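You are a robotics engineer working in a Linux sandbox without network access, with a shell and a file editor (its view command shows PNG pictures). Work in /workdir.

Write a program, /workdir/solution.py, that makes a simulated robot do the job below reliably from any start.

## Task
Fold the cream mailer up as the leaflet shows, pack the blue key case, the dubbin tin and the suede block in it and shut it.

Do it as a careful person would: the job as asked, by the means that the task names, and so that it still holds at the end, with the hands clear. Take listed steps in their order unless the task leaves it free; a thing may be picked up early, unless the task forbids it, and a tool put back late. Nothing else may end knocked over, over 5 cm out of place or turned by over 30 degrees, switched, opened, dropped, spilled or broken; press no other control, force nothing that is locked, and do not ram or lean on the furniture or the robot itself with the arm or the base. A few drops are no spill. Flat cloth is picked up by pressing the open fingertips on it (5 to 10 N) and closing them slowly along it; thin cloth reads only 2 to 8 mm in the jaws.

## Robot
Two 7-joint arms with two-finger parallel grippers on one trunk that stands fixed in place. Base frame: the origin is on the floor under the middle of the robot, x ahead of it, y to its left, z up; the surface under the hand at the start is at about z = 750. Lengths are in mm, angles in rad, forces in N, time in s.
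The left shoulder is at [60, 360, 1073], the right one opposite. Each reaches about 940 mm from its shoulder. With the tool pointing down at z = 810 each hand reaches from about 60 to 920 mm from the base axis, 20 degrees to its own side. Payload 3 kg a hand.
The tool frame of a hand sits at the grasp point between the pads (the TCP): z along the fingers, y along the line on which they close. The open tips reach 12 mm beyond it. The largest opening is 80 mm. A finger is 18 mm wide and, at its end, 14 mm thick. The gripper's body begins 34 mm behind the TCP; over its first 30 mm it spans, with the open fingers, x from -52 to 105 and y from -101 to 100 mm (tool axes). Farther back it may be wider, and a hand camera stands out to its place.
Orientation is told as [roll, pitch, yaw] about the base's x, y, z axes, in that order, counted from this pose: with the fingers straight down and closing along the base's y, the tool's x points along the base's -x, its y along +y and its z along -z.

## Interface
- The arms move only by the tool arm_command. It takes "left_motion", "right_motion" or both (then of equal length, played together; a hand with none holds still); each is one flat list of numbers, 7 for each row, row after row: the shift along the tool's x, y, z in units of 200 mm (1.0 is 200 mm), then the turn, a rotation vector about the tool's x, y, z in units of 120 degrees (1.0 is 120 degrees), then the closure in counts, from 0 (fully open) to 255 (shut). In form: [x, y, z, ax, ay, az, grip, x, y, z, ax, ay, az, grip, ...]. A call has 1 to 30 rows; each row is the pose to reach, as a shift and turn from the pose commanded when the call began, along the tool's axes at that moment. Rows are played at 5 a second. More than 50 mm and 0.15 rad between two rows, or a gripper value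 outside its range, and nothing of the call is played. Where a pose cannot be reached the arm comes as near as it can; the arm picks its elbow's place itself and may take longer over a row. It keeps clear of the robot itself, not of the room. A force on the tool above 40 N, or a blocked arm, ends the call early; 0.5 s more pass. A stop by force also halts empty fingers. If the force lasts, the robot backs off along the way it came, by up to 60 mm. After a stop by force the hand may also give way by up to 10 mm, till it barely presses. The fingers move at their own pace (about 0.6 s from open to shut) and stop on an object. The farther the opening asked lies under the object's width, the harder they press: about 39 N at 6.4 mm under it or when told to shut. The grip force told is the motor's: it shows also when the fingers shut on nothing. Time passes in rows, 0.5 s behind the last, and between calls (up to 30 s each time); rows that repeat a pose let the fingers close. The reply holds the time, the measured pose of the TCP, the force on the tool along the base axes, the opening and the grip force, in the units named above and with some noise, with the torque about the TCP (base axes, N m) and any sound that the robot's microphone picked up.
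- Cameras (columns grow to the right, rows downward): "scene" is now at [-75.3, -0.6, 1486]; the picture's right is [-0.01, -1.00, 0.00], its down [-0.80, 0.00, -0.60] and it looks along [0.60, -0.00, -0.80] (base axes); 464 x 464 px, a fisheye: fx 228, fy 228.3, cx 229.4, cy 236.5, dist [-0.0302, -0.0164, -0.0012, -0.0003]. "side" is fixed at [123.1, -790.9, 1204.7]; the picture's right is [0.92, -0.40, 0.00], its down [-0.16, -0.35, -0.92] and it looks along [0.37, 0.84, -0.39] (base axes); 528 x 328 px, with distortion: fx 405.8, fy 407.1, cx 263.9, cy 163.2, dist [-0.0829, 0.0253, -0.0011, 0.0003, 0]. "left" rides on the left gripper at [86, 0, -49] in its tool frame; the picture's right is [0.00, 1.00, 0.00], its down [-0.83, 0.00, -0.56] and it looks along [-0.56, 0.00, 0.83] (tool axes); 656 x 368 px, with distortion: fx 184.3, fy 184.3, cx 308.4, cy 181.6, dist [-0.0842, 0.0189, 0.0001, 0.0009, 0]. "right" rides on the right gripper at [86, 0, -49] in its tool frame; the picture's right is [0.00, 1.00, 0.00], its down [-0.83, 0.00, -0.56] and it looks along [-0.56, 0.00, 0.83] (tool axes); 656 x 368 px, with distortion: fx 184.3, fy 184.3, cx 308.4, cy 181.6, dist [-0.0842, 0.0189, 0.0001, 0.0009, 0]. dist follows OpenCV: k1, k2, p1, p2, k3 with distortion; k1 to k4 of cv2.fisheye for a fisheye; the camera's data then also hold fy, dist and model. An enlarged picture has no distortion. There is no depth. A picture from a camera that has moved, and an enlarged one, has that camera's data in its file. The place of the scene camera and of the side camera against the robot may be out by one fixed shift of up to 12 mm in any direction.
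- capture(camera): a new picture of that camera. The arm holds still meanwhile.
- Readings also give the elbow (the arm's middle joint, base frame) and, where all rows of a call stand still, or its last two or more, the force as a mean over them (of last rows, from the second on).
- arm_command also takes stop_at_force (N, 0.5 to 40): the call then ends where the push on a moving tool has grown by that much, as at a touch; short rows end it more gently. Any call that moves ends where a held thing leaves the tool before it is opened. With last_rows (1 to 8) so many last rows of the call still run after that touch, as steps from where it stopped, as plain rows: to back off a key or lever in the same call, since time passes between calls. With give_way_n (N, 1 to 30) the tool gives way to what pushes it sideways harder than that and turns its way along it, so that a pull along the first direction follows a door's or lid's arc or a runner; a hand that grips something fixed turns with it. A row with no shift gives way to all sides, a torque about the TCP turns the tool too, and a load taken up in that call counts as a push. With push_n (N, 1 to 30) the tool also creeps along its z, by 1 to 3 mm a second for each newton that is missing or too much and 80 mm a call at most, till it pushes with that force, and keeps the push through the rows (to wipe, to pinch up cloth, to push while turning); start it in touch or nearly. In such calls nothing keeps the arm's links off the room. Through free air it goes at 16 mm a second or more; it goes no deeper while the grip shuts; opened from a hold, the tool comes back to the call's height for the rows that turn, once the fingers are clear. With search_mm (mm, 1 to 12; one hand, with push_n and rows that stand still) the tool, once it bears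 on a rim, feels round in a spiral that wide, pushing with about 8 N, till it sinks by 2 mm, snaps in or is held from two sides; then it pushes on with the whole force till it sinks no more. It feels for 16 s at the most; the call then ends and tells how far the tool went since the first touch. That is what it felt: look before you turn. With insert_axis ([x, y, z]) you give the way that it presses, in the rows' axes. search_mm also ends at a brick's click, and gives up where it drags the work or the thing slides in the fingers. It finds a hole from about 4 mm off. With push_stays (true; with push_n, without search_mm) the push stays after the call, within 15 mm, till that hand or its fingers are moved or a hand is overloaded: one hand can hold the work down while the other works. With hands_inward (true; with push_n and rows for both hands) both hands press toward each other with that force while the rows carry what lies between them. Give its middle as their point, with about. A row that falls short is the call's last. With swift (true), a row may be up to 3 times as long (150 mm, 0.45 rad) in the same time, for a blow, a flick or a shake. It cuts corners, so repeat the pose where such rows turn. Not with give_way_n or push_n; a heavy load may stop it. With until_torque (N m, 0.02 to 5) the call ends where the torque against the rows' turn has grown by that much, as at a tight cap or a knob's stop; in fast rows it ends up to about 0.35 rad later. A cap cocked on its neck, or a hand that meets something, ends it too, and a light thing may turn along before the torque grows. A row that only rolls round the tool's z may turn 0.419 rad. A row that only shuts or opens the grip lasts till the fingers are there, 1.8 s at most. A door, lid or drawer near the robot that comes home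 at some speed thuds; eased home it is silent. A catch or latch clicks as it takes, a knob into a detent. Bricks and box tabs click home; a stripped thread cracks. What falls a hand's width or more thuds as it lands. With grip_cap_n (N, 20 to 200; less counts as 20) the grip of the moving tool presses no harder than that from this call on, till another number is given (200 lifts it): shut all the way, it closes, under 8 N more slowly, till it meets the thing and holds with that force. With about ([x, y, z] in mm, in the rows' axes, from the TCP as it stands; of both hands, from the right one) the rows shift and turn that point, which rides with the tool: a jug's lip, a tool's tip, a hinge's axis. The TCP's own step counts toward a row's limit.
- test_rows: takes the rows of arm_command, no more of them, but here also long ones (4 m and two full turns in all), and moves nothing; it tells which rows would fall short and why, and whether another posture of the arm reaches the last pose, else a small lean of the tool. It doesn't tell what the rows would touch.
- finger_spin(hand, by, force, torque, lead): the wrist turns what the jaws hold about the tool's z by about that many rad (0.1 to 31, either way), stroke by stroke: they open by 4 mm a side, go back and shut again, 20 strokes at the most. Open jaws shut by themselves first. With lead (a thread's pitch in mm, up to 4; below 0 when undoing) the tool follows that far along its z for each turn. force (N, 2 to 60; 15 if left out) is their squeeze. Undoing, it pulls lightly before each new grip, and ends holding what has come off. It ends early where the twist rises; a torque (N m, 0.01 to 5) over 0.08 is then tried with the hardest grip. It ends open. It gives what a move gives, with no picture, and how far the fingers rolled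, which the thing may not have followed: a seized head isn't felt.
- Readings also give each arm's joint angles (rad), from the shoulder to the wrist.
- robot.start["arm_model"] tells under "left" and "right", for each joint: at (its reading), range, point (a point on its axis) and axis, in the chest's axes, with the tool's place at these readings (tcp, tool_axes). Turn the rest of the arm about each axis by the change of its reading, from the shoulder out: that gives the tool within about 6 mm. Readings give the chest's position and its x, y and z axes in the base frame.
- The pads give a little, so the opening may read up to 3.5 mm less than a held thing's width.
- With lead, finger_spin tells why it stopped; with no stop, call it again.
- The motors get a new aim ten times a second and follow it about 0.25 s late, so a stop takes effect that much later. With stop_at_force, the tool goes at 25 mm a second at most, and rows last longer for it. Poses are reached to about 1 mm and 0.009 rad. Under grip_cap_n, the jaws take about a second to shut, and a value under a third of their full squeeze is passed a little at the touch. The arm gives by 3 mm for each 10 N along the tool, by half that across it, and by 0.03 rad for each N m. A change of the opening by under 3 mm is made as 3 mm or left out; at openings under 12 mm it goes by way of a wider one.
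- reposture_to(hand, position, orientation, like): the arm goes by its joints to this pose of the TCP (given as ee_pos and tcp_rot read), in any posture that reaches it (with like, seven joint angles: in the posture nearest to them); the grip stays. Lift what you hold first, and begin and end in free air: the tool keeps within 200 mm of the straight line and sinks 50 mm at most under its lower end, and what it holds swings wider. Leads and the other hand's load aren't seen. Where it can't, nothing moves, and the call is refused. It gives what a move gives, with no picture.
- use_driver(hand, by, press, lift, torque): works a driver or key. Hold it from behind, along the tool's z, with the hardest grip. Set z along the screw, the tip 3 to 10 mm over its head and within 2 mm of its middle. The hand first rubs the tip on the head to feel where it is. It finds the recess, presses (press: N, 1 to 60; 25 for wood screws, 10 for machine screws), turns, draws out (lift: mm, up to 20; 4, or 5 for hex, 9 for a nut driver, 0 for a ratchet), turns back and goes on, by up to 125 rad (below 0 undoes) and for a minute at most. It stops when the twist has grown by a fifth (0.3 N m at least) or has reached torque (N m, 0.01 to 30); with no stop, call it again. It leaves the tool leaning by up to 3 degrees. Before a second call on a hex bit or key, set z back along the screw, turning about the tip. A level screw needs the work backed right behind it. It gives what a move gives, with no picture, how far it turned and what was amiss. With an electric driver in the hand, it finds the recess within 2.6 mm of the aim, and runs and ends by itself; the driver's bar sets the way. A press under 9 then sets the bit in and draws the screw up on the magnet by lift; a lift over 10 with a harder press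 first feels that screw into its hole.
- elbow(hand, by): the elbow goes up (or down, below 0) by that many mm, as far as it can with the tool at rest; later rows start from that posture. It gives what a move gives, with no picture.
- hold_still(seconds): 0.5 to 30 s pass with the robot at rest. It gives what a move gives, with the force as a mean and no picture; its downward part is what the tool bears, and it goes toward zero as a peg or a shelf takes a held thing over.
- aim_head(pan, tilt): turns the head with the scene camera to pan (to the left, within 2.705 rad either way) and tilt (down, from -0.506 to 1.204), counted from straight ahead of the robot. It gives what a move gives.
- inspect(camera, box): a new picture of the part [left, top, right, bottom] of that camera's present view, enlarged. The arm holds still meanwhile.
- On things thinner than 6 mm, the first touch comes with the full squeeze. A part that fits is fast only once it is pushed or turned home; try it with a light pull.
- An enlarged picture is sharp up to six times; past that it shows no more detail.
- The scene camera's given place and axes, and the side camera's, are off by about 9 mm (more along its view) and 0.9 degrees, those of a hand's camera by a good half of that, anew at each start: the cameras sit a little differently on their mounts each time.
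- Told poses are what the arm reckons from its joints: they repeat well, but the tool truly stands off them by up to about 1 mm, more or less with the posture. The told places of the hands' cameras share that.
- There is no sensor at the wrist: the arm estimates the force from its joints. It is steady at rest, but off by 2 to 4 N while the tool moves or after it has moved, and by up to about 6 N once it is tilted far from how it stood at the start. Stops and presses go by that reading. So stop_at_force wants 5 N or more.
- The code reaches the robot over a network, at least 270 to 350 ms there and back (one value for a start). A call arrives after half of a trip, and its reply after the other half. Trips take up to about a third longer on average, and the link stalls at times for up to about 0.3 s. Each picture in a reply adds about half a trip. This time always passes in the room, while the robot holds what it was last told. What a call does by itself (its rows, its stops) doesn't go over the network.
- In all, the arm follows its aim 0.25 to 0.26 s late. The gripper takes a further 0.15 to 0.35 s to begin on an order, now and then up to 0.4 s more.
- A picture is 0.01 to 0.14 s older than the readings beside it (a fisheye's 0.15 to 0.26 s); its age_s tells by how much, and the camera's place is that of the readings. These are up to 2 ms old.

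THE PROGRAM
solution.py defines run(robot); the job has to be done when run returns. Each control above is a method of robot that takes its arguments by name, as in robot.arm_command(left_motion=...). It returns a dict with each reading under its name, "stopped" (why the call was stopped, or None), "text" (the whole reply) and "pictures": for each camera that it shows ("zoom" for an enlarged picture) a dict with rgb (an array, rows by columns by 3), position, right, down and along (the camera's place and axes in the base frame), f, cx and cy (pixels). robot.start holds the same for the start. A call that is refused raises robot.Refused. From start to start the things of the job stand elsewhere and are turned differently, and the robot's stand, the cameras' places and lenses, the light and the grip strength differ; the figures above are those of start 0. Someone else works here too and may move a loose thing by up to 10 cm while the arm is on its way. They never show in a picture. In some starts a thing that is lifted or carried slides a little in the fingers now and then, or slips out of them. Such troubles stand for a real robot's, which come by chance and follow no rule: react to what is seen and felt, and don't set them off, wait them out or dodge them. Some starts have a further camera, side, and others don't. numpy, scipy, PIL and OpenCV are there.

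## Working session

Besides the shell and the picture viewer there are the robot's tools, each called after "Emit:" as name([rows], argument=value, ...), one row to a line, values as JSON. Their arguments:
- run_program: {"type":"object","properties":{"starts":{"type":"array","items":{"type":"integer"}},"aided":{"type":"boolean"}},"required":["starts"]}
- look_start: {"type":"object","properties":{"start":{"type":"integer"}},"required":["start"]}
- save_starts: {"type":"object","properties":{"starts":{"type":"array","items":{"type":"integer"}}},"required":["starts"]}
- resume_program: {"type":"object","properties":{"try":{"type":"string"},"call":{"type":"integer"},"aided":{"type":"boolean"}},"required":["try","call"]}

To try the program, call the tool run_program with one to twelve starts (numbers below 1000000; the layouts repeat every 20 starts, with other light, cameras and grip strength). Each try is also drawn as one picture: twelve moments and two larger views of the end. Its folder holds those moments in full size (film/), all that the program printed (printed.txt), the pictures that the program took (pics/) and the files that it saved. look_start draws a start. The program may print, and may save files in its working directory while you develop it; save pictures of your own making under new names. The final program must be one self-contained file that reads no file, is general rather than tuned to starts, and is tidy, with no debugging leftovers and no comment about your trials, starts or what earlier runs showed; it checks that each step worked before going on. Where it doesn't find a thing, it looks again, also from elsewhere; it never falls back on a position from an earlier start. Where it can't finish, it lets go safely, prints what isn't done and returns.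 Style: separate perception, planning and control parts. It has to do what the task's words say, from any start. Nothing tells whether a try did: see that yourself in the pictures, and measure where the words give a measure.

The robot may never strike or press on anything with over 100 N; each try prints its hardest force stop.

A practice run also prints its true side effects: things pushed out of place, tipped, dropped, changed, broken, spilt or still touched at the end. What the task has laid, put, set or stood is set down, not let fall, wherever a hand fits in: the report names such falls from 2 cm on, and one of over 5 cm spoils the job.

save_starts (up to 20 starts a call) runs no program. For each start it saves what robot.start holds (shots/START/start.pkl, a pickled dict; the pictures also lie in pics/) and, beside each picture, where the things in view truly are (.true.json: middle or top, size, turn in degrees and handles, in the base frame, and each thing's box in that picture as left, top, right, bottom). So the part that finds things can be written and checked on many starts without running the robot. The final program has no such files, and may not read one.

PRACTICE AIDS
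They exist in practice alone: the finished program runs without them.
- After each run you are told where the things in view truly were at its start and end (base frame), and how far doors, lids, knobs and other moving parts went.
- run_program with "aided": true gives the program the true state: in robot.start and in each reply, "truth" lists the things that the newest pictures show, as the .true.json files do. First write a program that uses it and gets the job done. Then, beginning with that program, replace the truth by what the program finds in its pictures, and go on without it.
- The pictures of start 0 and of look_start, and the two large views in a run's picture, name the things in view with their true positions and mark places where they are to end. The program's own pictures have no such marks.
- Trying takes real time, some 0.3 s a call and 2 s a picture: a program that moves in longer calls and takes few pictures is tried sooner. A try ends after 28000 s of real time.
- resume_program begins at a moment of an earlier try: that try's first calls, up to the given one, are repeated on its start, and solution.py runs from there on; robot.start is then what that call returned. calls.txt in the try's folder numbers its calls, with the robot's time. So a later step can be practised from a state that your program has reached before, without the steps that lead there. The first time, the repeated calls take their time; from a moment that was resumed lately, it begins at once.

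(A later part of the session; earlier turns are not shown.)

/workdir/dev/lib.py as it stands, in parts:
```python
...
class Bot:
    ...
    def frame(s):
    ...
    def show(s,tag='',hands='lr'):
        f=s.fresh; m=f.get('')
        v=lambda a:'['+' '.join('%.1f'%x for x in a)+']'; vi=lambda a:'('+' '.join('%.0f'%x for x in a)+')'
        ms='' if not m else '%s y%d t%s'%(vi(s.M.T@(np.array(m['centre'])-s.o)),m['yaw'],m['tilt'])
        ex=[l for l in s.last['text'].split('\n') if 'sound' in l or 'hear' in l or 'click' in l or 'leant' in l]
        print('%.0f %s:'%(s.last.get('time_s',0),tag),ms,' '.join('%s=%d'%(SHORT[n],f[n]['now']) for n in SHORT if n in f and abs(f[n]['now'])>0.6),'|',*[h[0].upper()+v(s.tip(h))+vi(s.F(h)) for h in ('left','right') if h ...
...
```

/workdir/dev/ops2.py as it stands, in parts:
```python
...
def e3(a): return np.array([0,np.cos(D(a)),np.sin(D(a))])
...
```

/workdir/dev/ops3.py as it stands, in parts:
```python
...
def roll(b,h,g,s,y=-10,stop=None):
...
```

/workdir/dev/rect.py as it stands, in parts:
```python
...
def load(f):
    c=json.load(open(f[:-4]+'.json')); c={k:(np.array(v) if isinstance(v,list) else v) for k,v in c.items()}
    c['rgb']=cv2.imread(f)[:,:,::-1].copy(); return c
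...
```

View /workdir/pics/a.png

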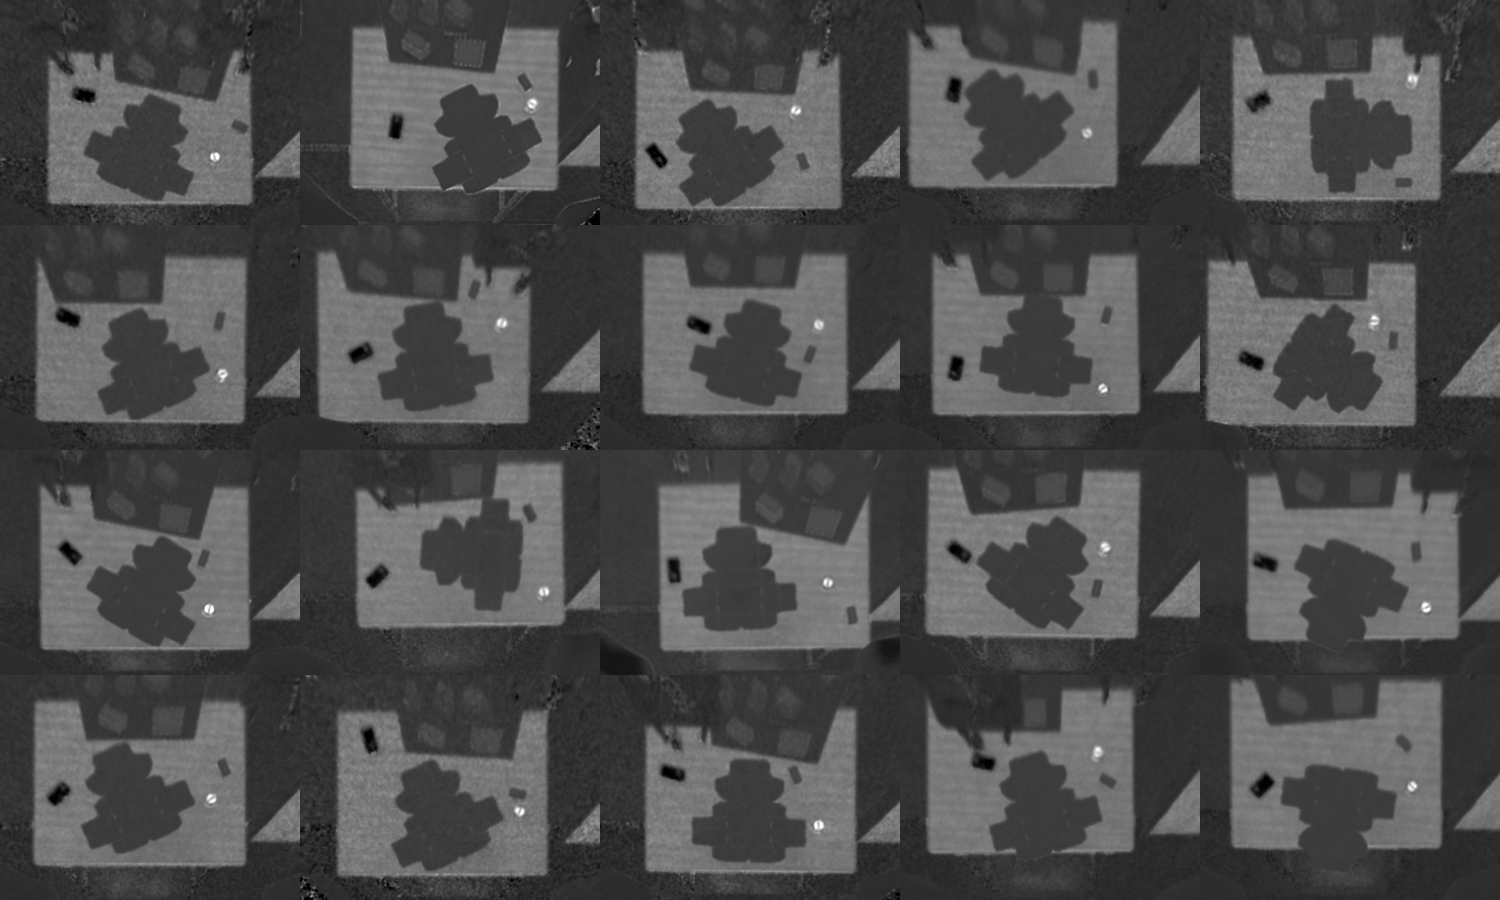

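```bash
mkdir -p /workdir/src; cd /workdir; cat > src/a_geometry.py <<'E'
"""Fold a roll-end mailer from its flat blank, pack three things in it and shut it.

The program has four parts: geometry (the blank and the hand), perception (what the pictures
show), planning (where to work and how each stroke runs) and control (moving and checking).
Lengths are in mm and angles in degrees.
"""
from collections import namedtuple
from dataclasses import dataclass, field, replace

import cv2
import numpy as np
from scipy.spatial.transform import Rotation

# =================================================================================================
# Geometry
# =================================================================================================

TABLE_Z = 750.0
TIP = 12.0              # the fingertips reach this far beyond the tool point
PAD = 18.0              # height and width of a finger pad
FINGER = 14.0           # thickness of a fingertip
BOARD = 3.0             # thickness of the card
THING_HEIGHT = 17.0
X, Y, Z = np.eye(3)
HANDS = ('left', 'right')
OTHER = {'left': 'right', 'right': 'left'}
SIDE = {'left': -1, 'right': 1}
SQUARE = -90.0          # yaw of a mailer whose front wall faces the robot

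THING_SIZE = {'blue key case': (95, 50), 'dubbin tin': (48, 48), 'suede block': (62, 30)}


def sin(angle):
    return np.sin(np.radians(angle))


def cos(angle):
    return np.cos(np.radians(angle))


def wrap(angle, low=-180.0):
    return (angle - low) % 360 + low


def turn(axis, angle):
    return Rotation.from_rotvec(np.radians(angle) * np.asarray(axis, float)).as_matrix()


def rectangle(x0, x1, y0, y1):
    return [(x0, y0), (x1, y0), (x1, y1), (x0, y1)]


# A panel of the flat blank. The mailer's frame has its origin under the middle of the floor,
# x toward the right wall and y toward the lid. `outward` points from the crease into the panel.
Panel = namedtuple('Panel', 'parent crease outward outline')


def blank_panels():
    ear = [(90, 59), (135, 59), (140, 64), (140, 99), (116, 113), (90, 115)]
    wing = [(82, 120), (90, 122), (98, 125.5), (106, 132), (114, 141), (122, 152), (132, 166),
            (132, 202), (82, 220)]
    tuck = [(-77, 227), (77, 227), (77, 259), (71, 274), (55, 281), (-55, 281), (-71, 274),
            (-77, 259)]
    inner = [(161, -54.5), (218.5, -51.5), (218.5, 51.5), (161, 54.5)]
    panels = {
        'floor': Panel(None, None, None, rectangle(-93.2, 93.2, -56.5, 56.5)),
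        'front': Panel('floor', (0, -56.5), (0, -1), rectangle(-90, 90, -116.8, -56.5)),
        'back': Panel('floor', (0, 56.5), (0, 1), rectangle(-90, 90, 56.5, 117.3)),
        'lid': Panel('back', (0, 117.3), (0, 1), rectangle(-82, 82, 117.3, 227)),
        'tuck': Panel('lid', (0, 227), (0, 1), tuck)}
    for side, sign in SIDE.items():
        for name, parent, crease, outline in (
                ('front ear', 'front', 90, [(x, -y) for x, y in ear]),
                ('back ear', 'back', 90, ear),
                ('wing', 'lid', 82, wing),
                ('outer', 'floor', 93.2, rectangle(93.2, 154.2, -58, 58)),
                ('top', f'{side} outer', 154.2, rectangle(154.2, 161, -55, 55)),
                ('inner', f'{side} top', 161, inner)):
            panels[f'{side} {name}'] = Panel(parent, (sign * crease, 0), (sign, 0),
                                             [(sign * x, y) for x, y in outline])
    return panels


PANELS = blank_panels()
FLAT_OUTLINE = np.array([(x, y, 0) for panel in PANELS.values() for x, y in panel.outline])
BLANK_MIDDLE = np.array([0, 70.0, 0])


def hinge(name, angle):
    """The 4 x 4 motion of a panel against its parent."""
    panel = PANELS[name]
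    motion = np.eye(4)
    if panel.parent and angle:
        pivot = np.array([*panel.crease, BOARD / 2])
        motion[:3, :3] = turn((panel.outward[1], -panel.outward[0], 0), angle)
        motion[:3, 3] = pivot - motion[:3, :3] @ pivot
    return motion


def spot(name, x, y, *angles):
    """Where a point on the outside of a panel is, given the folds from the floor out to it."""
    point = np.array([x, y, 0, 1.0])
    for angle in reversed(angles):
        point = hinge(name, angle) @ point
        name = PANELS[name].parent
    return point[:3]


@dataclass
class Frame:
    """A place on the table with a heading."""
    x: float
    y: float
    yaw: float

    @property
    def origin(self):
        return np.array([self.x, self.y, TABLE_Z])

    @property
    def axes(self):
        return turn(Z, self.yaw)

    def to_world(self, points):
        return np.asarray(points, float) @ self.axes.T + self.origin

    def to_local(self, points):
        return (np.asarray(points, float) - self.origin) @ self.axes


@dataclass
class Mailer(Frame):
    folds: dict = field(default_factory=lambda: dict.fromkeys(PANELS, 0.0))

    def folded(self, folds):
        return replace(self, folds={**self.folds, **folds})

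    def motions(self):
        """For each panel, the motion from the flat blank's coordinates to the world."""
        place = np.eye(4)
        place[:3, :3], place[:3, 3] = self.axes, self.origin
        motions = {None: place}
        for name, panel in PANELS.items():
            motions[name] = motions[panel.parent] @ hinge(name, self.folds[name])
        return np.array([motions[name] for name in PANELS])

    def outlines(self):
        return [np.array([(x, y, BOARD / 2, 1) for x, y in panel.outline]) @ motion[:3].T
                for panel, motion in zip(PANELS.values(), self.motions())]


# What a hand is told: its tool point, its axes and the opening of its jaws.
Aim = namedtuple('Aim', 'tcp axes width')


def tool(azimuth, lean=0.0, tilt=0.0):
    """Axes of a hand that points down with its camera toward `azimuth`.

    `lean` swings the fingers toward the camera's side, `tilt` swings them along the jaws' line.
    """
    return turn(Z, azimuth) @ turn(Y, -lean) @ turn(X, tilt) @ np.diag([1.0, -1, -1])


def aim(point, axes, width, across=0.0, up=0.0, camera_side=0.0):
    """The aim that puts a place on the fingers, counted from between the tips, at `point`."""
    return Aim(np.asarray(point, float) - axes @ (camera_side, across, TIP - up), axes, width)


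def tip_of(target):
    return target.tcp + TIP * target.axes[:, 2]


def moved(target, by):
    return target._replace(tcp=target.tcp + by)


def jaws(target, width):
    return target._replace(width=width)


def swung(target, pivot, axis, angle):
    rotation = turn(axis, angle)
    return Aim(pivot + rotation @ (target.tcp - pivot), rotation @ target.axes, target.width)


def mirrored(target):
    mirror = np.diag([-1.0, 1, 1])
    return Aim(mirror @ target.tcp, mirror @ target.axes @ np.diag([1.0, -1, 1]), target.width)


def placed(frame, target):
    return Aim(frame.to_world(target.tcp), frame.axes @ target.axes, target.width)


def unplaced(frame, target):
    return Aim(frame.to_local(target.tcp), frame.axes.T @ target.axes, target.width)


def hand_boxes(width):
    """Middles and half sizes of boxes that cover a hand, in its tool frame."""
    boxes = [(-31, 31, -101, 101, -100, -34), (-52, 52, -45, 45, -100, -34),
             (52, 105, -25, 25, -88, -34), (-50, 50, -50, 50, -320, -100)]
    for sign in (-1, 1):
        for near, far, z0, z1 in ((0, 14, -6, 12), (6, 26, -34, -6)):
            boxes.append((-9, 9, *sorted((sign * (width / 2 + near), sign * (width / 2 + far))),
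                          z0, z1))
    boxes = np.array(boxes, float)
    return (boxes[:, ::2] + boxes[:, 1::2]) / 2, (boxes[:, 1::2] - boxes[:, ::2]) / 2


def clearance(target, points):
    """The least distance from a hand to some points."""
    middles, halves = hand_boxes(target.width)
    outside = np.abs(((points - target.tcp) @ target.axes)[:, None] - middles) - halves
    distance = np.linalg.norm(np.maximum(outside, 0), axis=2) + np.minimum(outside.max(2), 0)
    return distance.min()


@dataclass
class Bench:
    """The table and the leaflet that stands on it."""
    front: float        # x of the near edge
    right: float        # y of the side edges
    left: float
    foot: np.ndarray    # the two ends of the leaflet's lower edge, the right one first

    def foot_at(self, y):
        """The x of the leaflet's lower edge, or of its nearer end."""
        return np.interp(y, self.foot[:, 1], self.foot[:, 0])

    def leaflet_points(self):
        along = self.foot[1] - self.foot[0]
        behind = np.array([along[1], -along[0]]) / np.linalg.norm(along)
        sheet = [(0.21 * z, z) for z in range(0, 291, 15)]
        prop = [(depth, 0) for depth in range(20, 141, 20)]
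        return np.array([(*(self.foot[0] + share * along + depth * behind), TABLE_Z + z)
                         for share in np.linspace(0, 1, 36) for depth, z in sheet + prop])
E
cat > src/b_perception.py <<'E'


# =================================================================================================
# Perception
# =================================================================================================

class View:
    """One picture with its camera; `mount` corrects the camera's told place and axes."""

    def __init__(self, camera, picture, mount=np.zeros(6), hands=()):
        self.camera, self.picture, self.mount, self.hands = camera, picture, mount, hands
        self.height, self.width = picture['rgb'].shape[:2]
        colour = cv2.GaussianBlur(picture['rgb'].astype(np.float32), (0, 0), 0.7) + 4
        red, green, blue = np.log(colour).transpose(2, 0, 1)
        self.channels = np.dstack([red - green, green - blue, np.log(colour.mean(2))])

    def pose(self, mount=None):
        mount = self.mount if mount is None else mount
        axes = np.column_stack([self.picture[key] for key in ('right', 'down', 'along')])
        return (self.picture['position'] + axes @ mount[:3],
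                axes @ Rotation.from_rotvec(np.radians(mount[3:])).as_matrix())

    def project(self, points, mount=None):
        position, axes = self.pose(mount)
        lens = self.picture
        x, y, z = np.moveaxis((points - position) @ axes, -1, 0)
        if lens.get('model') == 'fisheye':
            radius = np.hypot(x, y) + 1e-9
            angle = np.arctan2(radius, z)
            scale = angle * np.polyval([*lens['dist'][::-1], 1], angle ** 2) / radius
            x, y = x * scale, y * scale
        else:
            x, y = x / np.maximum(z, 1), y / np.maximum(z, 1)
            if 'dist' in lens:
                k1, k2, p1, p2, k3 = lens['dist']
                r2 = x * x + y * y
                scale = np.polyval([k3, k2, k1, 1], r2)
                x, y = (x * scale + 2 * p1 * x * y + p2 * (r2 + 2 * x * x),
                        y * scale + 2 * p2 * x * y + p1 * (r2 + 2 * y * y))
        return np.stack([lens['cx'] + lens['f'] * x,
                         lens['cy'] + lens.get('fy', lens['f']) * y], axis=-1)

    def contains(self, pixels, margin=0):
        return ((pixels >= margin) & (pixels < (self.width - margin, self.height - margin))).all(-1)

    def sample(self, pixels):
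        pixels = np.clip(pixels, -1e4, 1e4).astype(np.float32)
        return cv2.remap(self.channels, pixels, None, cv2.INTER_LINEAR,
                         borderMode=cv2.BORDER_REPLICATE)


class TopView:
    """A picture redrawn on a level plane: rows run along the world's y, columns along its x."""

    def __init__(self, view, middle, reach, step, height=0.0):
        self.step, self.corner = step, np.asarray(middle[:2], float) - reach
        self.xs, self.ys = (start + np.arange(0, 2 * reach, step) for start in self.corner)
        x, y = np.meshgrid(self.xs, self.ys)
        self.points = np.dstack([x, y, np.full_like(x, TABLE_Z + height)])
        self.pixels = view.project(self.points)
        self.seen = view.contains(self.pixels)
        self.redness, self.yellowness, self.light = np.moveaxis(view.sample(self.pixels), -1, 0)

    def cells(self, points):
        return (np.asarray(points)[..., :2] - self.corner) / self.step

    def place(self, cell):
        return self.corner + self.step * np.asarray(cell)


def filled(shape, polygons, grow=0):
    mask = np.zeros(shape, np.uint8)
    for polygon in polygons:
        corners = np.round(np.clip(polygon, -1e4, 1e4) * 16).astype(np.int32)
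        cv2.fillPoly(mask, [corners], 1, shift=4)
    return cv2.dilate(mask, disc(grow)) > 0


def disc(radius):
    return cv2.getStructuringElement(cv2.MORPH_ELLIPSE, (2 * round(radius) + 1,) * 2)


def find_flat_blank(view):
    """Search the whole table for the flat blank; return it and how well it matches."""
    top = TopView(view, (520, 0), 620, 5.0, BOARD)
    paleness = top.light - 3 * top.redness
    size, best = 2 * 62 + 1, (-1, None)
    for yaw in range(0, 360, 3):
        outlines = [(outline - Frame(0, 0, yaw).to_world(BLANK_MIDDLE))[:, :2] / top.step + 62
                    for outline in Mailer(0, 0, yaw).outlines()]
        inside = cv2.morphologyEx(filled((size, size), outlines).astype(np.uint8),
                                  cv2.MORPH_CLOSE, disc(1))
        outside = cv2.dilate(inside, disc(6)) - inside
        rim = inside - cv2.erode(inside, disc(6))
        template = (rim / rim.sum() - outside / outside.sum()).astype(np.float32)
        _, score, _, cell = cv2.minMaxLoc(cv2.matchTemplate(paleness, template, cv2.TM_CCORR))
        if score > best[0]:
            x, y = top.place(np.add(cell, 62)) - (turn(Z, yaw) @ BLANK_MIDDLE)[:2]
            best = score, Mailer(x, y, wrap(yaw))
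    return best[1], best[0]


def run_around(flags, index):
    """First and last index of the run of true flags around `index`."""
    gaps = np.r_[-1, np.flatnonzero(~flags), len(flags)]
    return gaps[gaps < index].max() + 1, gaps[gaps > index].min() - 1


def find_bench(view, blank):
    """The table's edges and the leaflet's foot, from the wood that shows around the flat blank."""
    top = TopView(view, (520, 0), 620, 4.0)
    outlines = [top.cells(outline) for outline in blank.outlines()]
    card, near_card = (filled(top.seen.shape, outlines, grow) for grow in (0, 3))
    around = filled(top.seen.shape, outlines, 12) & ~near_card
    card_red, wood_red = np.median(top.redness[card]), np.median(top.redness[around])
    wood = np.abs(top.redness - wood_red) < 0.4 * (wood_red - card_red)
    wood &= top.light > np.median(top.light[around]) - 0.7
    wood = cv2.morphologyEx(wood.astype(np.uint8), cv2.MORPH_OPEN, disc(1)) > 0

    column, row = top.cells(blank.to_world(BLANK_MIDDLE)).round().astype(int)
    first, last = run_around((wood | near_card)[:, column - 25:column + 25].mean(1) > 0.4, row)
    nearest, _ = run_around(wood[first:last].mean(0) > 0.2, column)

    rows = np.arange(first + 3, last - 2)
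    ys, reach = top.ys[rows], np.where(wood | card, top.xs, 0)[rows].max(1)
    span = round(380 / top.step)
    start = np.convolve(reach, np.ones(span), 'valid').argmin()
    on_foot = np.isin(rows, rows[start + 10:start + span - 10])
    for tolerance in (40, 20, 10, 8):
        line = np.polyfit(ys[on_foot], reach[on_foot], 1)
        on_foot = np.abs(reach - np.polyval(line, ys)) < tolerance
    ends = np.median(ys[on_foot]) + np.array([-215, 215])
    return Bench(top.xs[nearest] + 10, top.ys[first], top.ys[last],
                 np.column_stack([np.polyval(line, ends), ends]))


def find_thing(view, name, near, reach, mailer, bench):
    """The place and heading of one of the things to pack, or None if it does not show."""
    step = 1.0 if reach < 200 else 2.5
    top = TopView(view, near, reach, step, THING_HEIGHT / 2)
    x, y = top.points[..., 0], top.points[..., 1]
    hidden = [view.project(outline) for outline in mailer.outlines()]
    hidden.append(cv2.convexHull(view.project(bench.leaflet_points()).astype(np.float32))[:, 0])
    hidden = filled((view.height, view.width), hidden, 3).astype(np.uint8)
    free = cv2.remap(hidden, top.pixels.astype(np.float32), None, cv2.INTER_NEAREST) == 0
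    free &= top.seen & (x > bench.front) & (y > bench.right + 8) & (y < bench.left - 8)
    if free.sum() * step ** 2 < 15000:
        return None
    redness, yellowness, light = (channel - np.median(channel[free])
                                  for channel in (top.redness, top.yellowness, top.light))
    odd = ((np.abs(redness) > 0.09) & free).astype(np.uint8)
    odd = cv2.morphologyEx(odd, cv2.MORPH_CLOSE, disc(2.5 / step))
    odd = cv2.morphologyEx(odd, cv2.MORPH_OPEN, disc(2.5 / step))
    own_colour = {'blue key case': yellowness < -0.45,
                  'dubbin tin': redness > 0.2,
                  'suede block': (light > 0.35) & (redness < -0.09) & (yellowness > -0.22)}[name]
    length, width = THING_SIZE[name]
    best = (30, None)
    for contour in cv2.findContours(odd, cv2.RETR_LIST, cv2.CHAIN_APPROX_NONE)[0]:
        middle, sides, angle = cv2.minAreaRect(contour)
        longer, shorter = np.sort(sides)[::-1] * step
        misfit = np.hypot(longer - length - 6, shorter - width - 6)
        if misfit < best[0] and own_colour[filled(odd.shape, [contour[:, 0]])].mean() > 0.25:
            best = misfit, Frame(*top.place(middle), angle + 90 * (sides[0] < sides[1]))
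    return best[1]
E
cat > dev/t_survey.py <<'E'
import pickle,json,glob,time
exec(open('/workdir/src/a_geometry.py').read()+open('/workdir/src/b_perception.py').read())
for s in range(20):
    st=pickle.load(open(f'/workdir/shots/{s}/start.pkl','rb')); v=View('scene',st['pictures']['scene'])
    th={t['name']:t for fn in glob.glob(f'/workdir/shots/{s}/pics/*.true.json') for t in json.load(open(fn))['things']}
    t=time.time(); m,sc=find_flat_blank(v); b=find_bench(v,m); e=np.array([m.x,m.y])-th['cream mailer']['centre'][:2]
    out='%2d %.2f e(%3.0f %3.0f %2.0f) front %.0f y %.0f..%.0f foot %s depth %.0f'%(s,sc,*e,wrap(m.yaw-th['cream mailer']['yaw']),b.front,b.right,b.left,b.foot.round().astype(int).tolist(),b.foot_at(0)-b.front)
    for n in THING_SIZE:
        f=find_thing(v,n,(520,0),600,m,b)
        out+=' NONE' if f is None else ' (%.0f %.0f %.0f)'%(*(np.array([f.x,f.y])-th[n]['centre'][:2]-e),(f.yaw-th[n]['yaw']+90)%180-90)
    print(out,'%.1fs'%(time.time()-t))
E
python3 dev/t_survey.py
```

```text
 0 1.11 e(-13   1  1) front 246 y -400..404 foot [[640, -259], [727, 171]] depth 447 (1 0 -2) (3 4 77) (-2 10 -7) 1.1s
 1 1.25 e( -1 -11  0) front 306 y -424..396 foot [[752, -181], [799, 249]] depth 466 (7 -1 1) (4 -5 -86) (4 -4 -2) 1.1s
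 2 1.23 e(-33   6  0) front 226 y -356..452 foot [[666, -183], [686, 247]] depth 449 (0 -4 -0) (4 0 42) (4 -0 -1) 1.0s
 3 1.07 e( 14   3  1) front 318 y -260..560 foot [[744, -95], [818, 335]] depth 442 (4 1 1) (8 -3 54) (8 -3 -7) 1.0s
 4 1.10 e(  4  10  1) front 262 y -352..464 foot [[758, -91], [747, 339]] depth 493 (7 2 -1) (9 -3 -31) (5 -3 -1) 1.0s
 5 1.13 e( 20  -6  0) front 274 y -372..452 foot [[732, -59], [734, 371]] depth 459 (10 2 2) (-1 -3 23) (6 -6 0) 1.0s
 6 1.01 e( 20  10 -2) front 278 y -312..524 foot [[742, 11], [783, 441]] depth 464 (10 4 -1) (12 -8 -62) (16 -7 3) 1.0s
 7 1.12 e( -2  25  0) front 310 y -380..424 foot [[794, -185], [798, 245]] depth 486 (2 -3 -4) (7 3 -36) (4 3 0) 1.1s
 8 0.98 e( -4  12  1) front 310 y -348..468 foot [[762, -141], [768, 289]] depth 454 (5 -0 0) (11 -2 -39) (7 2 -0) 0.9s
 9 1.16 e(  4   7  0) front 262 y -256..568 foot [[744, -59], [755, 371]] depth 483 (9 5 0) (7 1 75) (4 -0 2) 1.0s
10 1.16 e(  6  22  1) front 266 y -388..436 foot [[687, -191], [774, 239]] depth 459 (8 9 -1) (5 -1 -4) (7 1 -2) 1.2s
11 1.06 e(  6  17  2) front 362 y -448..372 foot [[858, -183], [820, 247]] depth 480 (-5 -2 2) (10 -4 -87) (8 -1 -0) 1.3s
12 1.06 e( 11  -2  1) front 266 y -468..360 foot [[660, -415], [746, 15]] depth 477 (2 6 2) (14 -6 67) (10 -7 2) 1.0s
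13 1.11 e( 19 -22 -1) front 314 y -344..488 foot [[820, -113], [787, 317]] depth 497 (8 5 -1) (4 -6 4) (-2 -7 -0) 1.0s
14 1.10 e(  4  -3 -1) front 306 y -428..408 foot [[817, -167], [809, 263]] depth 508 (1 6 2) (13 -10 69) (13 -7 -0) 0.8s
15 1.07 e( -2  -0  0) front 298 y -376..460 foot [[789, -199], [785, 231]] depth 490 (4 6 0) (9 -12 -35) (8 -11 -1) 1.3s
16 1.10 e(  4  -7 -1) front 262 y -384..448 foot [[709, -249], [736, 181]] depth 463 (10 -0 0) (13 -10 64) (7 -9 -1) 1.3s
17 1.08 e( 17   2  1) front 274 y -416..416 foot [[690, -251], [773, 179]] depth 464 (11 5 -2) (3 -5 -51) (8 -4 -2) 1.2s
18 1.15 e( -4 -12  0) front 350 y -328..488 foot [[894, -109], [745, 321]] depth 506 (4 -4 -1) (11 2 55) (10 -2 3) 1.3s
19 1.12 e( 19   8 -1) front 370 y -360..472 foot [[878, -105], [844, 325]] depth 500 (4 9 -1) (10 -3 88) (13 -3 2) 1.0s
```

```bash
cd /workdir; cat > src/c_planning.py <<'E'


# =================================================================================================
# Planning: the use of the table
# =================================================================================================

CLEAR_OF_BOX = 260.0    # a hand works freely this far to the side of the mailer's middle
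CAMERA_SWEEP = {'right': 270.0, 'left': 90.0}   # middle of the azimuths that each wrist reaches


def work_places(bench):
    """Where the blank lies to have its back raised, and where the rest is done."""
    middle = (bench.left + bench.right) / 2
    y = float(np.clip(0, middle - 60, middle + 60))
    near = max(bench.foot_at([y - 90, y + 90]).min() - 372, bench.front + 58)
    far = min(bench.foot_at([y - 200, y + 200]).min() - 255, max(near + 40, 490))
    return Frame(min(near, far), y, SQUARE), Frame(far, y, SQUARE)


def slide_path(start, goal, bench):
    """Poses that take the flat blank to its goal, off the leaflet and on the table."""
    outline = np.vstack([FLAT_OUTLINE, [(x, -160, 0) for x in (-70, 70)]])
    spin = wrap(goal.yaw - start.yaw)
    first, last = start.to_world(BLANK_MIDDLE), goal.to_world(BLANK_MIDDLE)
    path = []
    for share in np.linspace(0, 1, int(abs(spin) / 8 + np.linalg.norm(last - first) / 40) + 2):
        yaw = start.yaw + share * spin
        pose = Frame(*(first + share * (last - first) - turn(Z, yaw) @ BLANK_MIDDLE)[:2], yaw)
        if abs(spin) > 40:
            pose.x += max(0, bench.front - pose.to_world(FLAT_OUTLINE)[:, 0].min())
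        x, y, _ = pose.to_world(outline).T
        by_leaflet = (y > bench.foot[0, 1] - 40) & (y < bench.foot[1, 1] + 40)
        pose.x -= np.max((x + 30 - bench.foot_at(y))[by_leaflet], initial=0)
        path.append(pose)
    return path + [goal]


def split_path(path):
    """Cut a path into legs that a wrist can turn through without a new grip."""
    if abs(wrap(path[-1].yaw - path[0].yaw)) <= 125:
        return [path]
    cut = next(i for i, pose in enumerate(path) if abs(wrap(path[-1].yaw - pose.yaw)) < 100)
    return [path[:cut + 1], path[cut:]]


def front_grip(mailer, goal_yaw):
    """The hand for the front wall of a turned blank, and whether it is used turned round."""
    spin = wrap(goal_yaw - mailer.yaw)
    hand = 'left' if mailer.to_world((0, -60, 0))[1] > 40 else 'right'
    azimuth = mailer.yaw + (180 if hand == 'left' else 0)
    return hand, abs(wrap(azimuth + spin / 2 - CAMERA_SWEEP[hand])) > 90


def thing_points(name, thing):
    length, width = THING_SIZE[name]
    share = 0.7 if length == width else 1.0
    return thing.to_world([(x * length * share, y * width * share, z)
                           for x in np.linspace(-0.5, 0.5, 9) for y in np.linspace(-0.5, 0.5, 5)
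                           for z in (8, THING_HEIGHT)])


def card_points(mailer):
    return np.array([a + (b - a) * share for outline in mailer.outlines()
                     for a, b in zip(outline, np.roll(outline, 1, axis=0))
                     for share in np.linspace(0, 1, 12)])


def choose_grasp(hand, name, thing, obstacles, upright):
    """The grasp across a thing's width with the most room, and that room."""
    length, width = THING_SIZE[name]
    azimuths = thing.yaw + np.arange(0, 360, 30 if length == width else 180)
    options = []
    for azimuth in azimuths:
        off_sweep = wrap(azimuth - CAMERA_SWEEP[hand])
        if abs(off_sweep) > 125:
            continue
        for lean in (0,) if upright else (0, -20, 20, -35, 35):
            grasp = aim(thing.to_world((0, 0, 4.5 + 9 * abs(sin(lean)))), tool(azimuth, lean),
                        width + 24)
            room = min(clearance(moved(grasp, -back * grasp.axes[:, 2]), obstacles)
                       for back in (0, 30, 70))
            merit = min(room, 15) - abs(lean) / 10 - abs(wrap(azimuth - 180)) / 60
            options.append((merit, room, grasp))
    _, room, grasp = max(options, key=lambda option: option[0])
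    return grasp, room


def parking_room(name, xy, swept, work, bench, others):
    """How far places on the table are from everything that a waiting thing must keep off."""
    radius = np.hypot(*THING_SIZE[name]) / 2 - 4
    x, y = xy.T
    room = [np.linalg.norm(xy[:, None] - swept[:, :2], axis=2).min(1) - radius - 15,
            np.abs(y - work.y) - CLEAR_OF_BOX,
            np.abs(x - work.x + 5) - radius - 62,
            x - bench.front - radius - 10,
            np.minimum(y - bench.right, bench.left - y) - THING_SIZE[name][1] / 2 - 15]
    room += [np.hypot(x - other.x, y - other.y) - radius - 55 for other in others]
    return np.min(room, axis=0)


def parking_place(name, thing, swept, work, bench, others):
    """The nearest place where a thing is out of the way and easy to fetch."""
    xy = np.array([(x, y) for x in np.arange(bench.front, work.x + 300, 10)
                   for y in np.arange(bench.right, bench.left, 10)])
    room = parking_room(name, xy, swept, work, bench, others)
    leaflet = bench.leaflet_points()
    cost = np.hypot(*(xy - (thing.x, thing.y)).T) + 10 * np.maximum(0, 12 - room)
    for x, y in xy[np.argsort(cost)]:
        if clearance(aim((x, y, TABLE_Z + 4), tool(180), 80), leaflet) > 25:
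            return Frame(x, y, 0.0)


# =================================================================================================
# Planning: strokes
#
# A stroke is a list of aims in the mailer's frame, written for the right hand. The left hand
# plays its mirror image.
# =================================================================================================

def standby():
    """Beside the mailer and above it, with the camera on it."""
    return aim((190, -30, 280), tool(0, -30), 80)


def press_flat():
    """Hold the blank down by the flat side wall."""
    axes = tool(0, -20)
    return [aim((210, 0, z), axes, 70, camera_side=8) for z in (70, 9, 9, 6, 4.5, 3, 1.5, -1, -3)]


def lift_off(held):
    return [moved(held, 10 * Z), moved(held, 120 * Z)]


# For a flap to be pried: its direction, crease, length and the place along it for the fingers.
PRIED = {'front': (-1, -56.5, 60.3, -35), 'tuck': (1, 227, 54, -20)}


def look_at_flap(flap):
    out, crease, length, x = PRIED[flap]
    return aim((x + 50, crease + out * 10, 150), tool(0), 80)


def straddle_flap(flap, angle):
    """One fingertip against the flap's edge, the other pressing the card behind its crease."""
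    out, crease, length, x = PRIED[flap]
    reach = length * cos(angle)
    width = min(80, reach + 18)
    raised = max(0, length * sin(angle) - 9)
    slant = np.degrees(np.arcsin(raised / (width + 11)))

    def at(gap, z, tilt):
        return aim((x, crease + out * (reach + gap), z + raised), tool(0, 0, out * (tilt + slant)),
                   width, across=-out * width / 2)

    stroke = [at(6, z, -3.5) for z in (60, 7, 7, 4.5, 3, 1.8, 0.6)]
    stroke += [at(gap, 0.6, -3.5) for gap in (4, 2, 0, -1.5)]
    stroke += [at(-1.5, z, tilt) for z, tilt in ((0.3, -2.5), (0, -1.5), (-2, -0.7), (-4, 0), (-6, 0))]
    return stroke, slant


def lever_flap(flap, held, slant, most):
    """Rock the hand on its pressing finger, so that the other pad takes the edge up."""
    out = PRIED[flap][0]
    pivot = held.tcp + held.axes @ (0, out * (held.width / 2 + 11), 9)
    stroke = []
    for tilt in (2, 5, 8, 12, 16, 20, 24, 28, 32, 36):
        if slant < tilt <= most:
            squeeze = 4 if tilt < 10 else 7 if tilt < 22 else 10 if tilt < 30 else 13
            rocked = swung(held, pivot, X, out * (tilt - slant))
            stroke.append(jaws(moved(rocked, -2 * min(tilt / 20, 1) * Z), held.width - squeeze))
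    return stroke


def leave_flap(flap, held):
    out, crease, length, x = PRIED[flap]
    return [jaws(moved(held, z * Z), held.width + 3) for z in (2, 8, 14)] + [
        aim((x, crease + out * (length - 30), 45), tool(0), 78), look_at_flap(flap)]


def front_spot(x, up, angle):
    return spot('front', x, -56.5 - up, angle)


def hook_front(angle):
    """Get a pad under the lifted front wall and close the jaws until it stands between them."""
    x, edge = PRIED['front'][3], front_spot(0, 60.3, angle)[1]

    def under(y, z, width):
        return aim((x, y, z), tool(0), width, across=width / 2)

    def holding(fold, up=46, width=None):
        natural = (PAD + BOARD * cos(fold)) * cos(fold) / sin(fold) + BOARD * sin(fold)
        target = aim(front_spot(x, up, fold), tool(0), natural, across=natural / 2, up=PAD)
        return target if width is None else jaws(target, width)

    return ([under(edge - 6, z, 62) for z in (60, 10, 10, 4.5)] + [under(edge + 8, 4.5, 48)] * 4
            + [holding(fold) for fold in (35, 35, 45, 45, 45, 58, 58, 75, 75, 75)]
            + [holding(90, width=0)] * 4 + [holding(90, up, 0) for up in (39, 33, 33)])


def bend_front(held):
    """Bend the pinched front wall inward and let it go where it will stay."""
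    pivot = np.array([0, -56.5, BOARD / 2])
    stroke = [swung(held, pivot, X, 90 - fold) for fold in (100, 110, 120, 122, 122, 90, 80, 64)]
    return stroke + [jaws(stroke[-1], 40)] * 2 + [jaws(moved(stroke[-1], 60 * Z), 40)]


def pinch_front(angle, x, lean, up):
    """Take the standing front wall between the jaws."""
    def at(fold, along, width):
        middle = (front_spot(x, along, fold) + 1.5 * np.array([0, sin(fold), cos(fold)]))
        return aim(middle, tool(0, lean), width)

    first = at(angle, up + 12, 54)
    above = [moved(first, -back * first.axes[:, 2]) for back in (85, 15)]
    return above + [first, at((angle + 90) / 2, up, 54)] + [at(90, up, 0)] * 5


def unpinch(held, width):
    return [jaws(held, width)] * 3 + [jaws(moved(held, -100 * held.axes[:, 2]), width)]


def crease_front(angle):
    """Push the front wall far inward: the way in, the last steps and the way out."""
    def at(fold, above=0):
        return aim(front_spot(-35, 52, fold) + above * Z, tool(0, 0, np.clip(97 - fold, 0, 33)),
                   30, across=15)

    folds = [angle - 8] + list(np.linspace(angle, 130, 9))
    return ([at(angle - 8, 40)], [at(fold) for fold in folds],
            [at(fold) for fold in (138, 144, 150, 155)],
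            [at(130), at(110), at(97)] + [aim((-35, -62, z), tool(0), 30) for z in (60, 110)])


def raise_back(tuck):
    """Hook the tuck flap and swing the lid up, then push the back wall far inward."""
    def point(x, along, back, lid, flap):
        y = 56.5 + along
        name = 'back' if y < 117.3 else 'lid' if y < 227 else 'tuck'
        return spot(name, x, y, *(back, lid, flap)[:('back', 'lid', 'tuck').index(name) + 1])

    def rear(place, width, tilt=0, up=0.0):
        return aim(place, tool(0, 0, tilt), width, across=-width / 2, up=up)

    def shut(x, along, back, lid, tilt):
        return aim(point(x, along, back, lid, 0), tool(0, 0, tilt), 0, across=12)

    edge = point(0, 224.8, 0, 0, tuck)[1]
    hook = [rear((-40, edge + 7, z), 58, -2) for z in (60, 6, 6, 3, 1.2)]
    hook += [rear((-40, edge - 3, 1.2), 58, -2)] * 3 + [rear((-40, edge - 9, 3), 58)]
    swing = [rear(point(-40, 209, back, min(10, back + 4), tuck + 6), 44 if back > 4 else 58, 0, 17.5)
             for back in (0, 3, 6, 10, 15, 22, 30, 38, 45, 52, 60, 68, 75)]
    swing += [rear(point(-40, along, back, 10, tuck + 5), 44, tilt)
              for back, tilt, along in ((85, -5, 196), (95, -15, 196), (105, -28, 198),
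                                        (112, -37, 200), (118, -42, 200))]
    swing += [rear(point(-40, 200, 118, 10, tuck + 5), width, -42) for width in (33, 22, 11, 0, 0, 0)]
    push = [shut(-40, 165, 118, 8, -42), shut(-30, 125, 120, 6, -42), shut(0, 85, 124, 3, -38),
            shut(20, 54, 130, 0, -28)]
    steps = [shut(20, 53, back, 0, -20) for back in (138, 144, 150, 155)]
    away = [shut(20, 53, 135, 0, -25), shut(20, 55, 115, 0, -40), shut(20, 60, 95, 0, -52),
            aim((20, 142, 102), tool(0, 0, -40), 0), aim((210, 150, 200), tool(0), 0)]
    return hook + swing, push, steps, away


# Fold of a back ear, and with it the hand's azimuth, lean and tilt and the height of the touch.
BACK_EAR_TURN = np.array([(-5, 18, -28, 2, 29), (25, 0, -29, 0, 29), (55, -17, -30, -2, 29),
                          (85, -35, -26, -6, 32), (100, -48, -20, -8, 35), (115, -60, -15, -7, 36),
                          (130, -70, -12, -5, 36), (145, -82, -11, -3, 36), (160, -90, -12, -6, 35)])


def fold_back_ear(back):
    """Sweep the ear round with one finger of the open hand: the way in, the sweep, the way out."""
    def at(fold, offset=(0, 0, 0), wall=78):
        azimuth, lean, tilt, up = (np.interp(fold, BACK_EAR_TURN[:, 0], column)
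                                   for column in BACK_EAR_TURN.T[1:])
        return aim(spot('right back ear', 130, 56.5 + up, wall, fold) + offset,
                   tool(azimuth, lean, tilt), 76, across=-38, up=3, camera_side=-8)

    return ([at(-5, offset, min(back, 78)) for offset in ((55, 8, 90), (35, 8, 4), (0, 7, 0))],
            [at(fold) for fold in (-5, 10, 25, 40, 55, 70, 85, 100, 115, 130, 140, 148, 155, 155, 155)],
            [at(140), at(125), at(110), at(100, (0, -5, 10)), at(100, (0, -10, 50)),
             aim((150, -50, 130), tool(-60), 76)])


def fold_front_ear():
    """Sweep the ear round with the shut fingers: the way in, the sweep, the way out."""
    def at(fold, offset=(0, 0, 0)):
        axes = tool(-90, np.interp(fold, (0, 45, 100), (-22, -18, 0)),
                    np.interp(fold, (0, 45, 100, 140), (0, -25, -26, -14)))
        touch = spot('right front ear', 130, -56.5 - np.interp(fold, (0, 90), (24, 28)), 76, fold)
        return aim(touch + offset, axes, 0, across=14 * np.clip(4 * sin(fold), -1, 1), up=4,
                   camera_side=-9 * np.clip(4 * cos(fold), -1, 1))

    return ([at(0, (0, -25, 80)), at(0, (0, -14, 0))],
            [at(fold) for fold in (0, 15, 30, 45, 60, 75, 90, 105, 120, 135, 150, 160, 160, 160)],
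            [at(140), at(120), at(100), at(85), at(80, (6, 0, 50)),
             aim((200, -40, 140), tool(-80), 0)])


def tip_blank(held, angles):
    """With the front wall in the jaws, lift the far side of the blank."""
    return [swung(held, np.array([93.0, 0, 0]), Y, angle) for angle in angles]


def at_wall(point, tilt, width, across=0.0, up=0.0):
    return aim(np.add(point, (0, -10, 0)), tool(-90, 0, -tilt), width, across, up)


def wall_spot(along, *folds):
    return spot('right inner', 161 + along, 0, *folds)


def ramp(point):
    """The shut fingers, slanted so that a side wall rides up on them."""
    return at_wall(point, 42, 0, 16, 12)


def beside_wall():
    return aim((250, -20, 160), tool(-90), 0)


def raise_wall():
    """From under the side wall, stand it up."""
    return ([ramp(wall_spot(57.5, *folds)) for folds in ((35, 4, 3), (45, 5, 4), (53, 6, 5))]
            + [at_wall(wall_spot(45, *folds), tilt, 0, 14)
               for folds, tilt in (((65, 6, 5), 42), ((78, 6, 5), 38), ((90, 8, 6), 32))])


def lower_wall():
    return (raise_wall()[-2:2:-1] + [at_wall(wall_spot(45, fold, 0, 0), 42, 0, 14)
                                     for fold in (55, 42, 35)]
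            + [ramp((235, 0, 66)), beside_wall()])


def raise_wall_again(outer):
    start = np.clip(outer - 8, 25, 70)
    first = at_wall(wall_spot(45, start, 0, 0), 42, 0, 14)
    return [moved(first, 40 * X), first] + [
        at_wall(wall_spot(45, *folds), tilt, 0, 14)
        for folds, tilt in (((45, 0, 0), 42), ((60, 0, 0), 42), ((75, 3, 2), 38), ((90, 8, 6), 32))
        if folds[0] > start]


def roll_wall():
    """Bend the top of the side wall over, then close the jaws to bring the inner wall down."""
    def inside(top, inner, along, tilt):
        point = wall_spot(along, 90, top, inner)
        width = (95.2 - point[0] - PAD * min(0, sin(tilt))) / cos(tilt)
        return at_wall(point, tilt, width, width / 2)

    over = [at_wall(wall_spot(45, 90, top, inner), tilt, width, 14 + width / 2)
            for top, inner, tilt, width in ((15, 8, 28, 16), (22, 10, 25, 32), (30, 10, 22, 48),
                                            (45, 10, 20, 52), (60, 10, 17, 52), (72, 10, 14, 52))]
    down = [inside(*step) for step in ((88, 12, 37, 8), (94, 22, 39, 2), (96, 34, 40, -4),
                                       (96, 46, 40, -8), (96, 56, 40, -8), (96, 62, 40, -8))
            for _ in range(2)]
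    sweep = [jaws(at_wall((94.7, 0, 45.5), tilt, width, -width / 2, PAD), told)
             for width, tilt, told in ((23, -8, 18), (21, -6, 15), (19, -4, 12), (17, -2, 12),
                                       (15, 0, 7), (13, 1, 7), (11, 1, 3), *[(9.4, 0, 3)] * 3)]
    return over, down, sweep


def astride_wall(z, width):
    """Over the rolled wall, whose top meets the palm when the tips are about 18 mm up."""
    return at_wall((89.8, 0, z), 0, width)


def to_level():
    """Turn the hand from pointing down to pointing at the mailer's side."""
    return [aim((200, -40, 200), tool(-90), 80), aim((190, 0, 150), tool(180, 86), 80)]


def square_walls():
    """Press on the ears' upper corners and draw them together, which stands both walls upright."""
    def at(x, z, width):
        return aim((x, 0, z), tool(180, 87), width, camera_side=-9)

    return ([at(140, 85, 80), at(100, 72, 80), at(88, 67, 80)],
            [at(88, z, width) for z, width in ((64, 80), (62, 80), (61, 72), (60, 64), (59, 56),
                                               (58, 48), (57, 40), (56.5, 40), (56.5, 40))])


def into_box(x, tilt):
    """The way down to where a thing is let go; the palm then just clears the walls."""
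    def at(share, y, z, lean):
        return aim((share * x, y, z), tool(-90, lean, tilt), 0)

    return [at(0.6, -30, 85, -8), at(0.6, 0, 80, -8), at(0.6, 0, 62, -8), at(0.85, 0, 45, -4),
            at(1, 0, 26, 0), at(1, 0, 23.5, 0)]


LID_UP = 88.7           # fold of the back wall in the finished tray


def lid_direction(angle):
    return np.array([0, cos(angle), sin(angle)])


def lid_point(x, along, lid=0.0):
    return (np.array([x, 56.5, BOARD / 2]) + 60.8 * lid_direction(LID_UP)
            + along * lid_direction(LID_UP + lid))


def fold_flap(crease, outward, axes, first, last, radius, slant=0.0):
    """Fold a flap of the upright lid with the leading finger, ending with the jaws astride it."""
    inward = lid_direction(LID_UP + 90)
    leading = np.sign(axes[:, 1] @ inward)

    def face(fold, along):
        return (crease + along * (cos(fold) * outward + sin(fold) * inward)
                + BOARD / 2 * (sin(fold) * outward - cos(fold) * inward))

    def at(fold, width, offset=0.0):
        back = FINGER if fold < 90 + slant else 0
        return aim(face(fold, radius + back * cos(slant)) + offset, axes, width,
                   across=leading * (width / 2 + back))

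    def squeezing(fold):
        span = ((face(fold, radius) - crease) @ inward + BOARD / 2) / cos(slant)
        return at(fold, max(0, span + np.interp(fold, (120, 150), (6, 0))))

    folds = [fold for fold in (100, 112, 124, 135, 146, 157, 168, 175) if fold <= last]
    return ([at(first, 0, 60 * outward - 16 * inward), at(first, 0, -16 * inward)],
            [at(fold, width) for fold, width in ((first, 0), (first + 10, 10), (first + 22, 20),
                                                 (first + 35, 30), (65, 38), (78, 38), (88, 38))]
            + [squeezing(fold) for fold in folds + folds[-1:] * 3])


def beside_wing():
    return aim((220, 40, 150), tool(180, 80), 0)


def fold_wing():
    return fold_flap(lid_point(82, 62), X, tool(180, 80), 0, 175, 27)


def leave_wing(held):
    return [jaws(moved(held, offset), width)
            for offset, width in (((0, -8, 0), 25), ((0, -15, 0), 42), ((20, -15, 0), 42),
                                  ((130, -15, 0), 42))]


def over_tuck():
    return [aim((200, 20, 270), tool(-90), 0), aim((100, 60, 280), tool(0), 0)]


def fold_tuck(angle):
    return fold_flap(lid_point(30, 109.7), lid_direction(LID_UP), turn(X, -25) @ tool(0),
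                     angle, 135, 25, 25)


def lid_and_tuck(lid, tuck, tilt, wider=0.0):
    """One fingertip on the lid and the other on the tuck flap, holding their angle."""
    crease, heading = lid_point(30, 109.7, lid), LID_UP + lid
    axes = turn(X, tilt) @ tool(0)
    touch = (crease + 25 * lid_direction(heading + tuck)
             + BOARD / 2 * lid_direction(heading + tuck - 90))
    inward = lid_direction(heading + 90)
    width = ((touch - crease) @ inward + BOARD / 2) / (axes[:, 1] @ inward)
    return aim(touch - width * axes[:, 1], axes, width + wider, across=-(width + wider) / 2)


def lower_lid():
    """Bring the tuck flap in behind the front wall, then let it go and press the lid home."""
    return ([lid_and_tuck(lid, 112, lid - 25) for lid in (5, 10, 15, 20, 25, 30, 38, 46, 54, 60, 66, 72)],
            [lid_and_tuck(lid, 112, tilt, wider)
             for lid, tilt, wider in ((72, 47, 10), (73, 44, 22), (76, 38, 26), (80, 32, 26),
                                      (85, 28, 26), (89, 25, 26), (92, 25, 26), (93, 25, 26))])
E
python3 - <<'E'
import numpy as np
exec(open('/workdir/dev/lib.py').read().split('PARTS=')[0]); exec(open('/workdir/dev/ops2.py').read()); exec(open('/workdir/dev/ops3.py').read()); exec(open('/workdir/dev/ops4.py').read())
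o=dict(fpt=fpt,chain=chain,earpt=earpt,wallpt=wallpt,lidpt=lidpt,ori=ori)
exec(open('/workdir/src/a_geometry.py').read()+open('/workdir/src/c_planning.py').read())
print(o['fpt'](70,52)-front_spot(0,52,70), o['chain'](50,10,25,209)-spot('tuck',0,265.5,50,10,25), o['earpt'](78,60,40,29,0)-spot('right back ear',130,85.5,78,60),o['earpt'](76,60,40,29,1)-spot('right front ear',130,-85.5,76,60),o['wallpt'](90,70,20,45)-wall_spot(45,90,70,20),o['lidpt'](62,10)-lid_point(0,62,10),abs(o['ori'](20,30,40)-tool(20,30,40)).max(), e3(90-70))
E
```

```text
[0. 0. 0.] [ 0.   0.1 -0. ] [ 0. -0. -0.] [0. 0. 0.] [-0.  0. -0.] [0. 0. 0.] 0.0 [0.  0.9 0.3]
```

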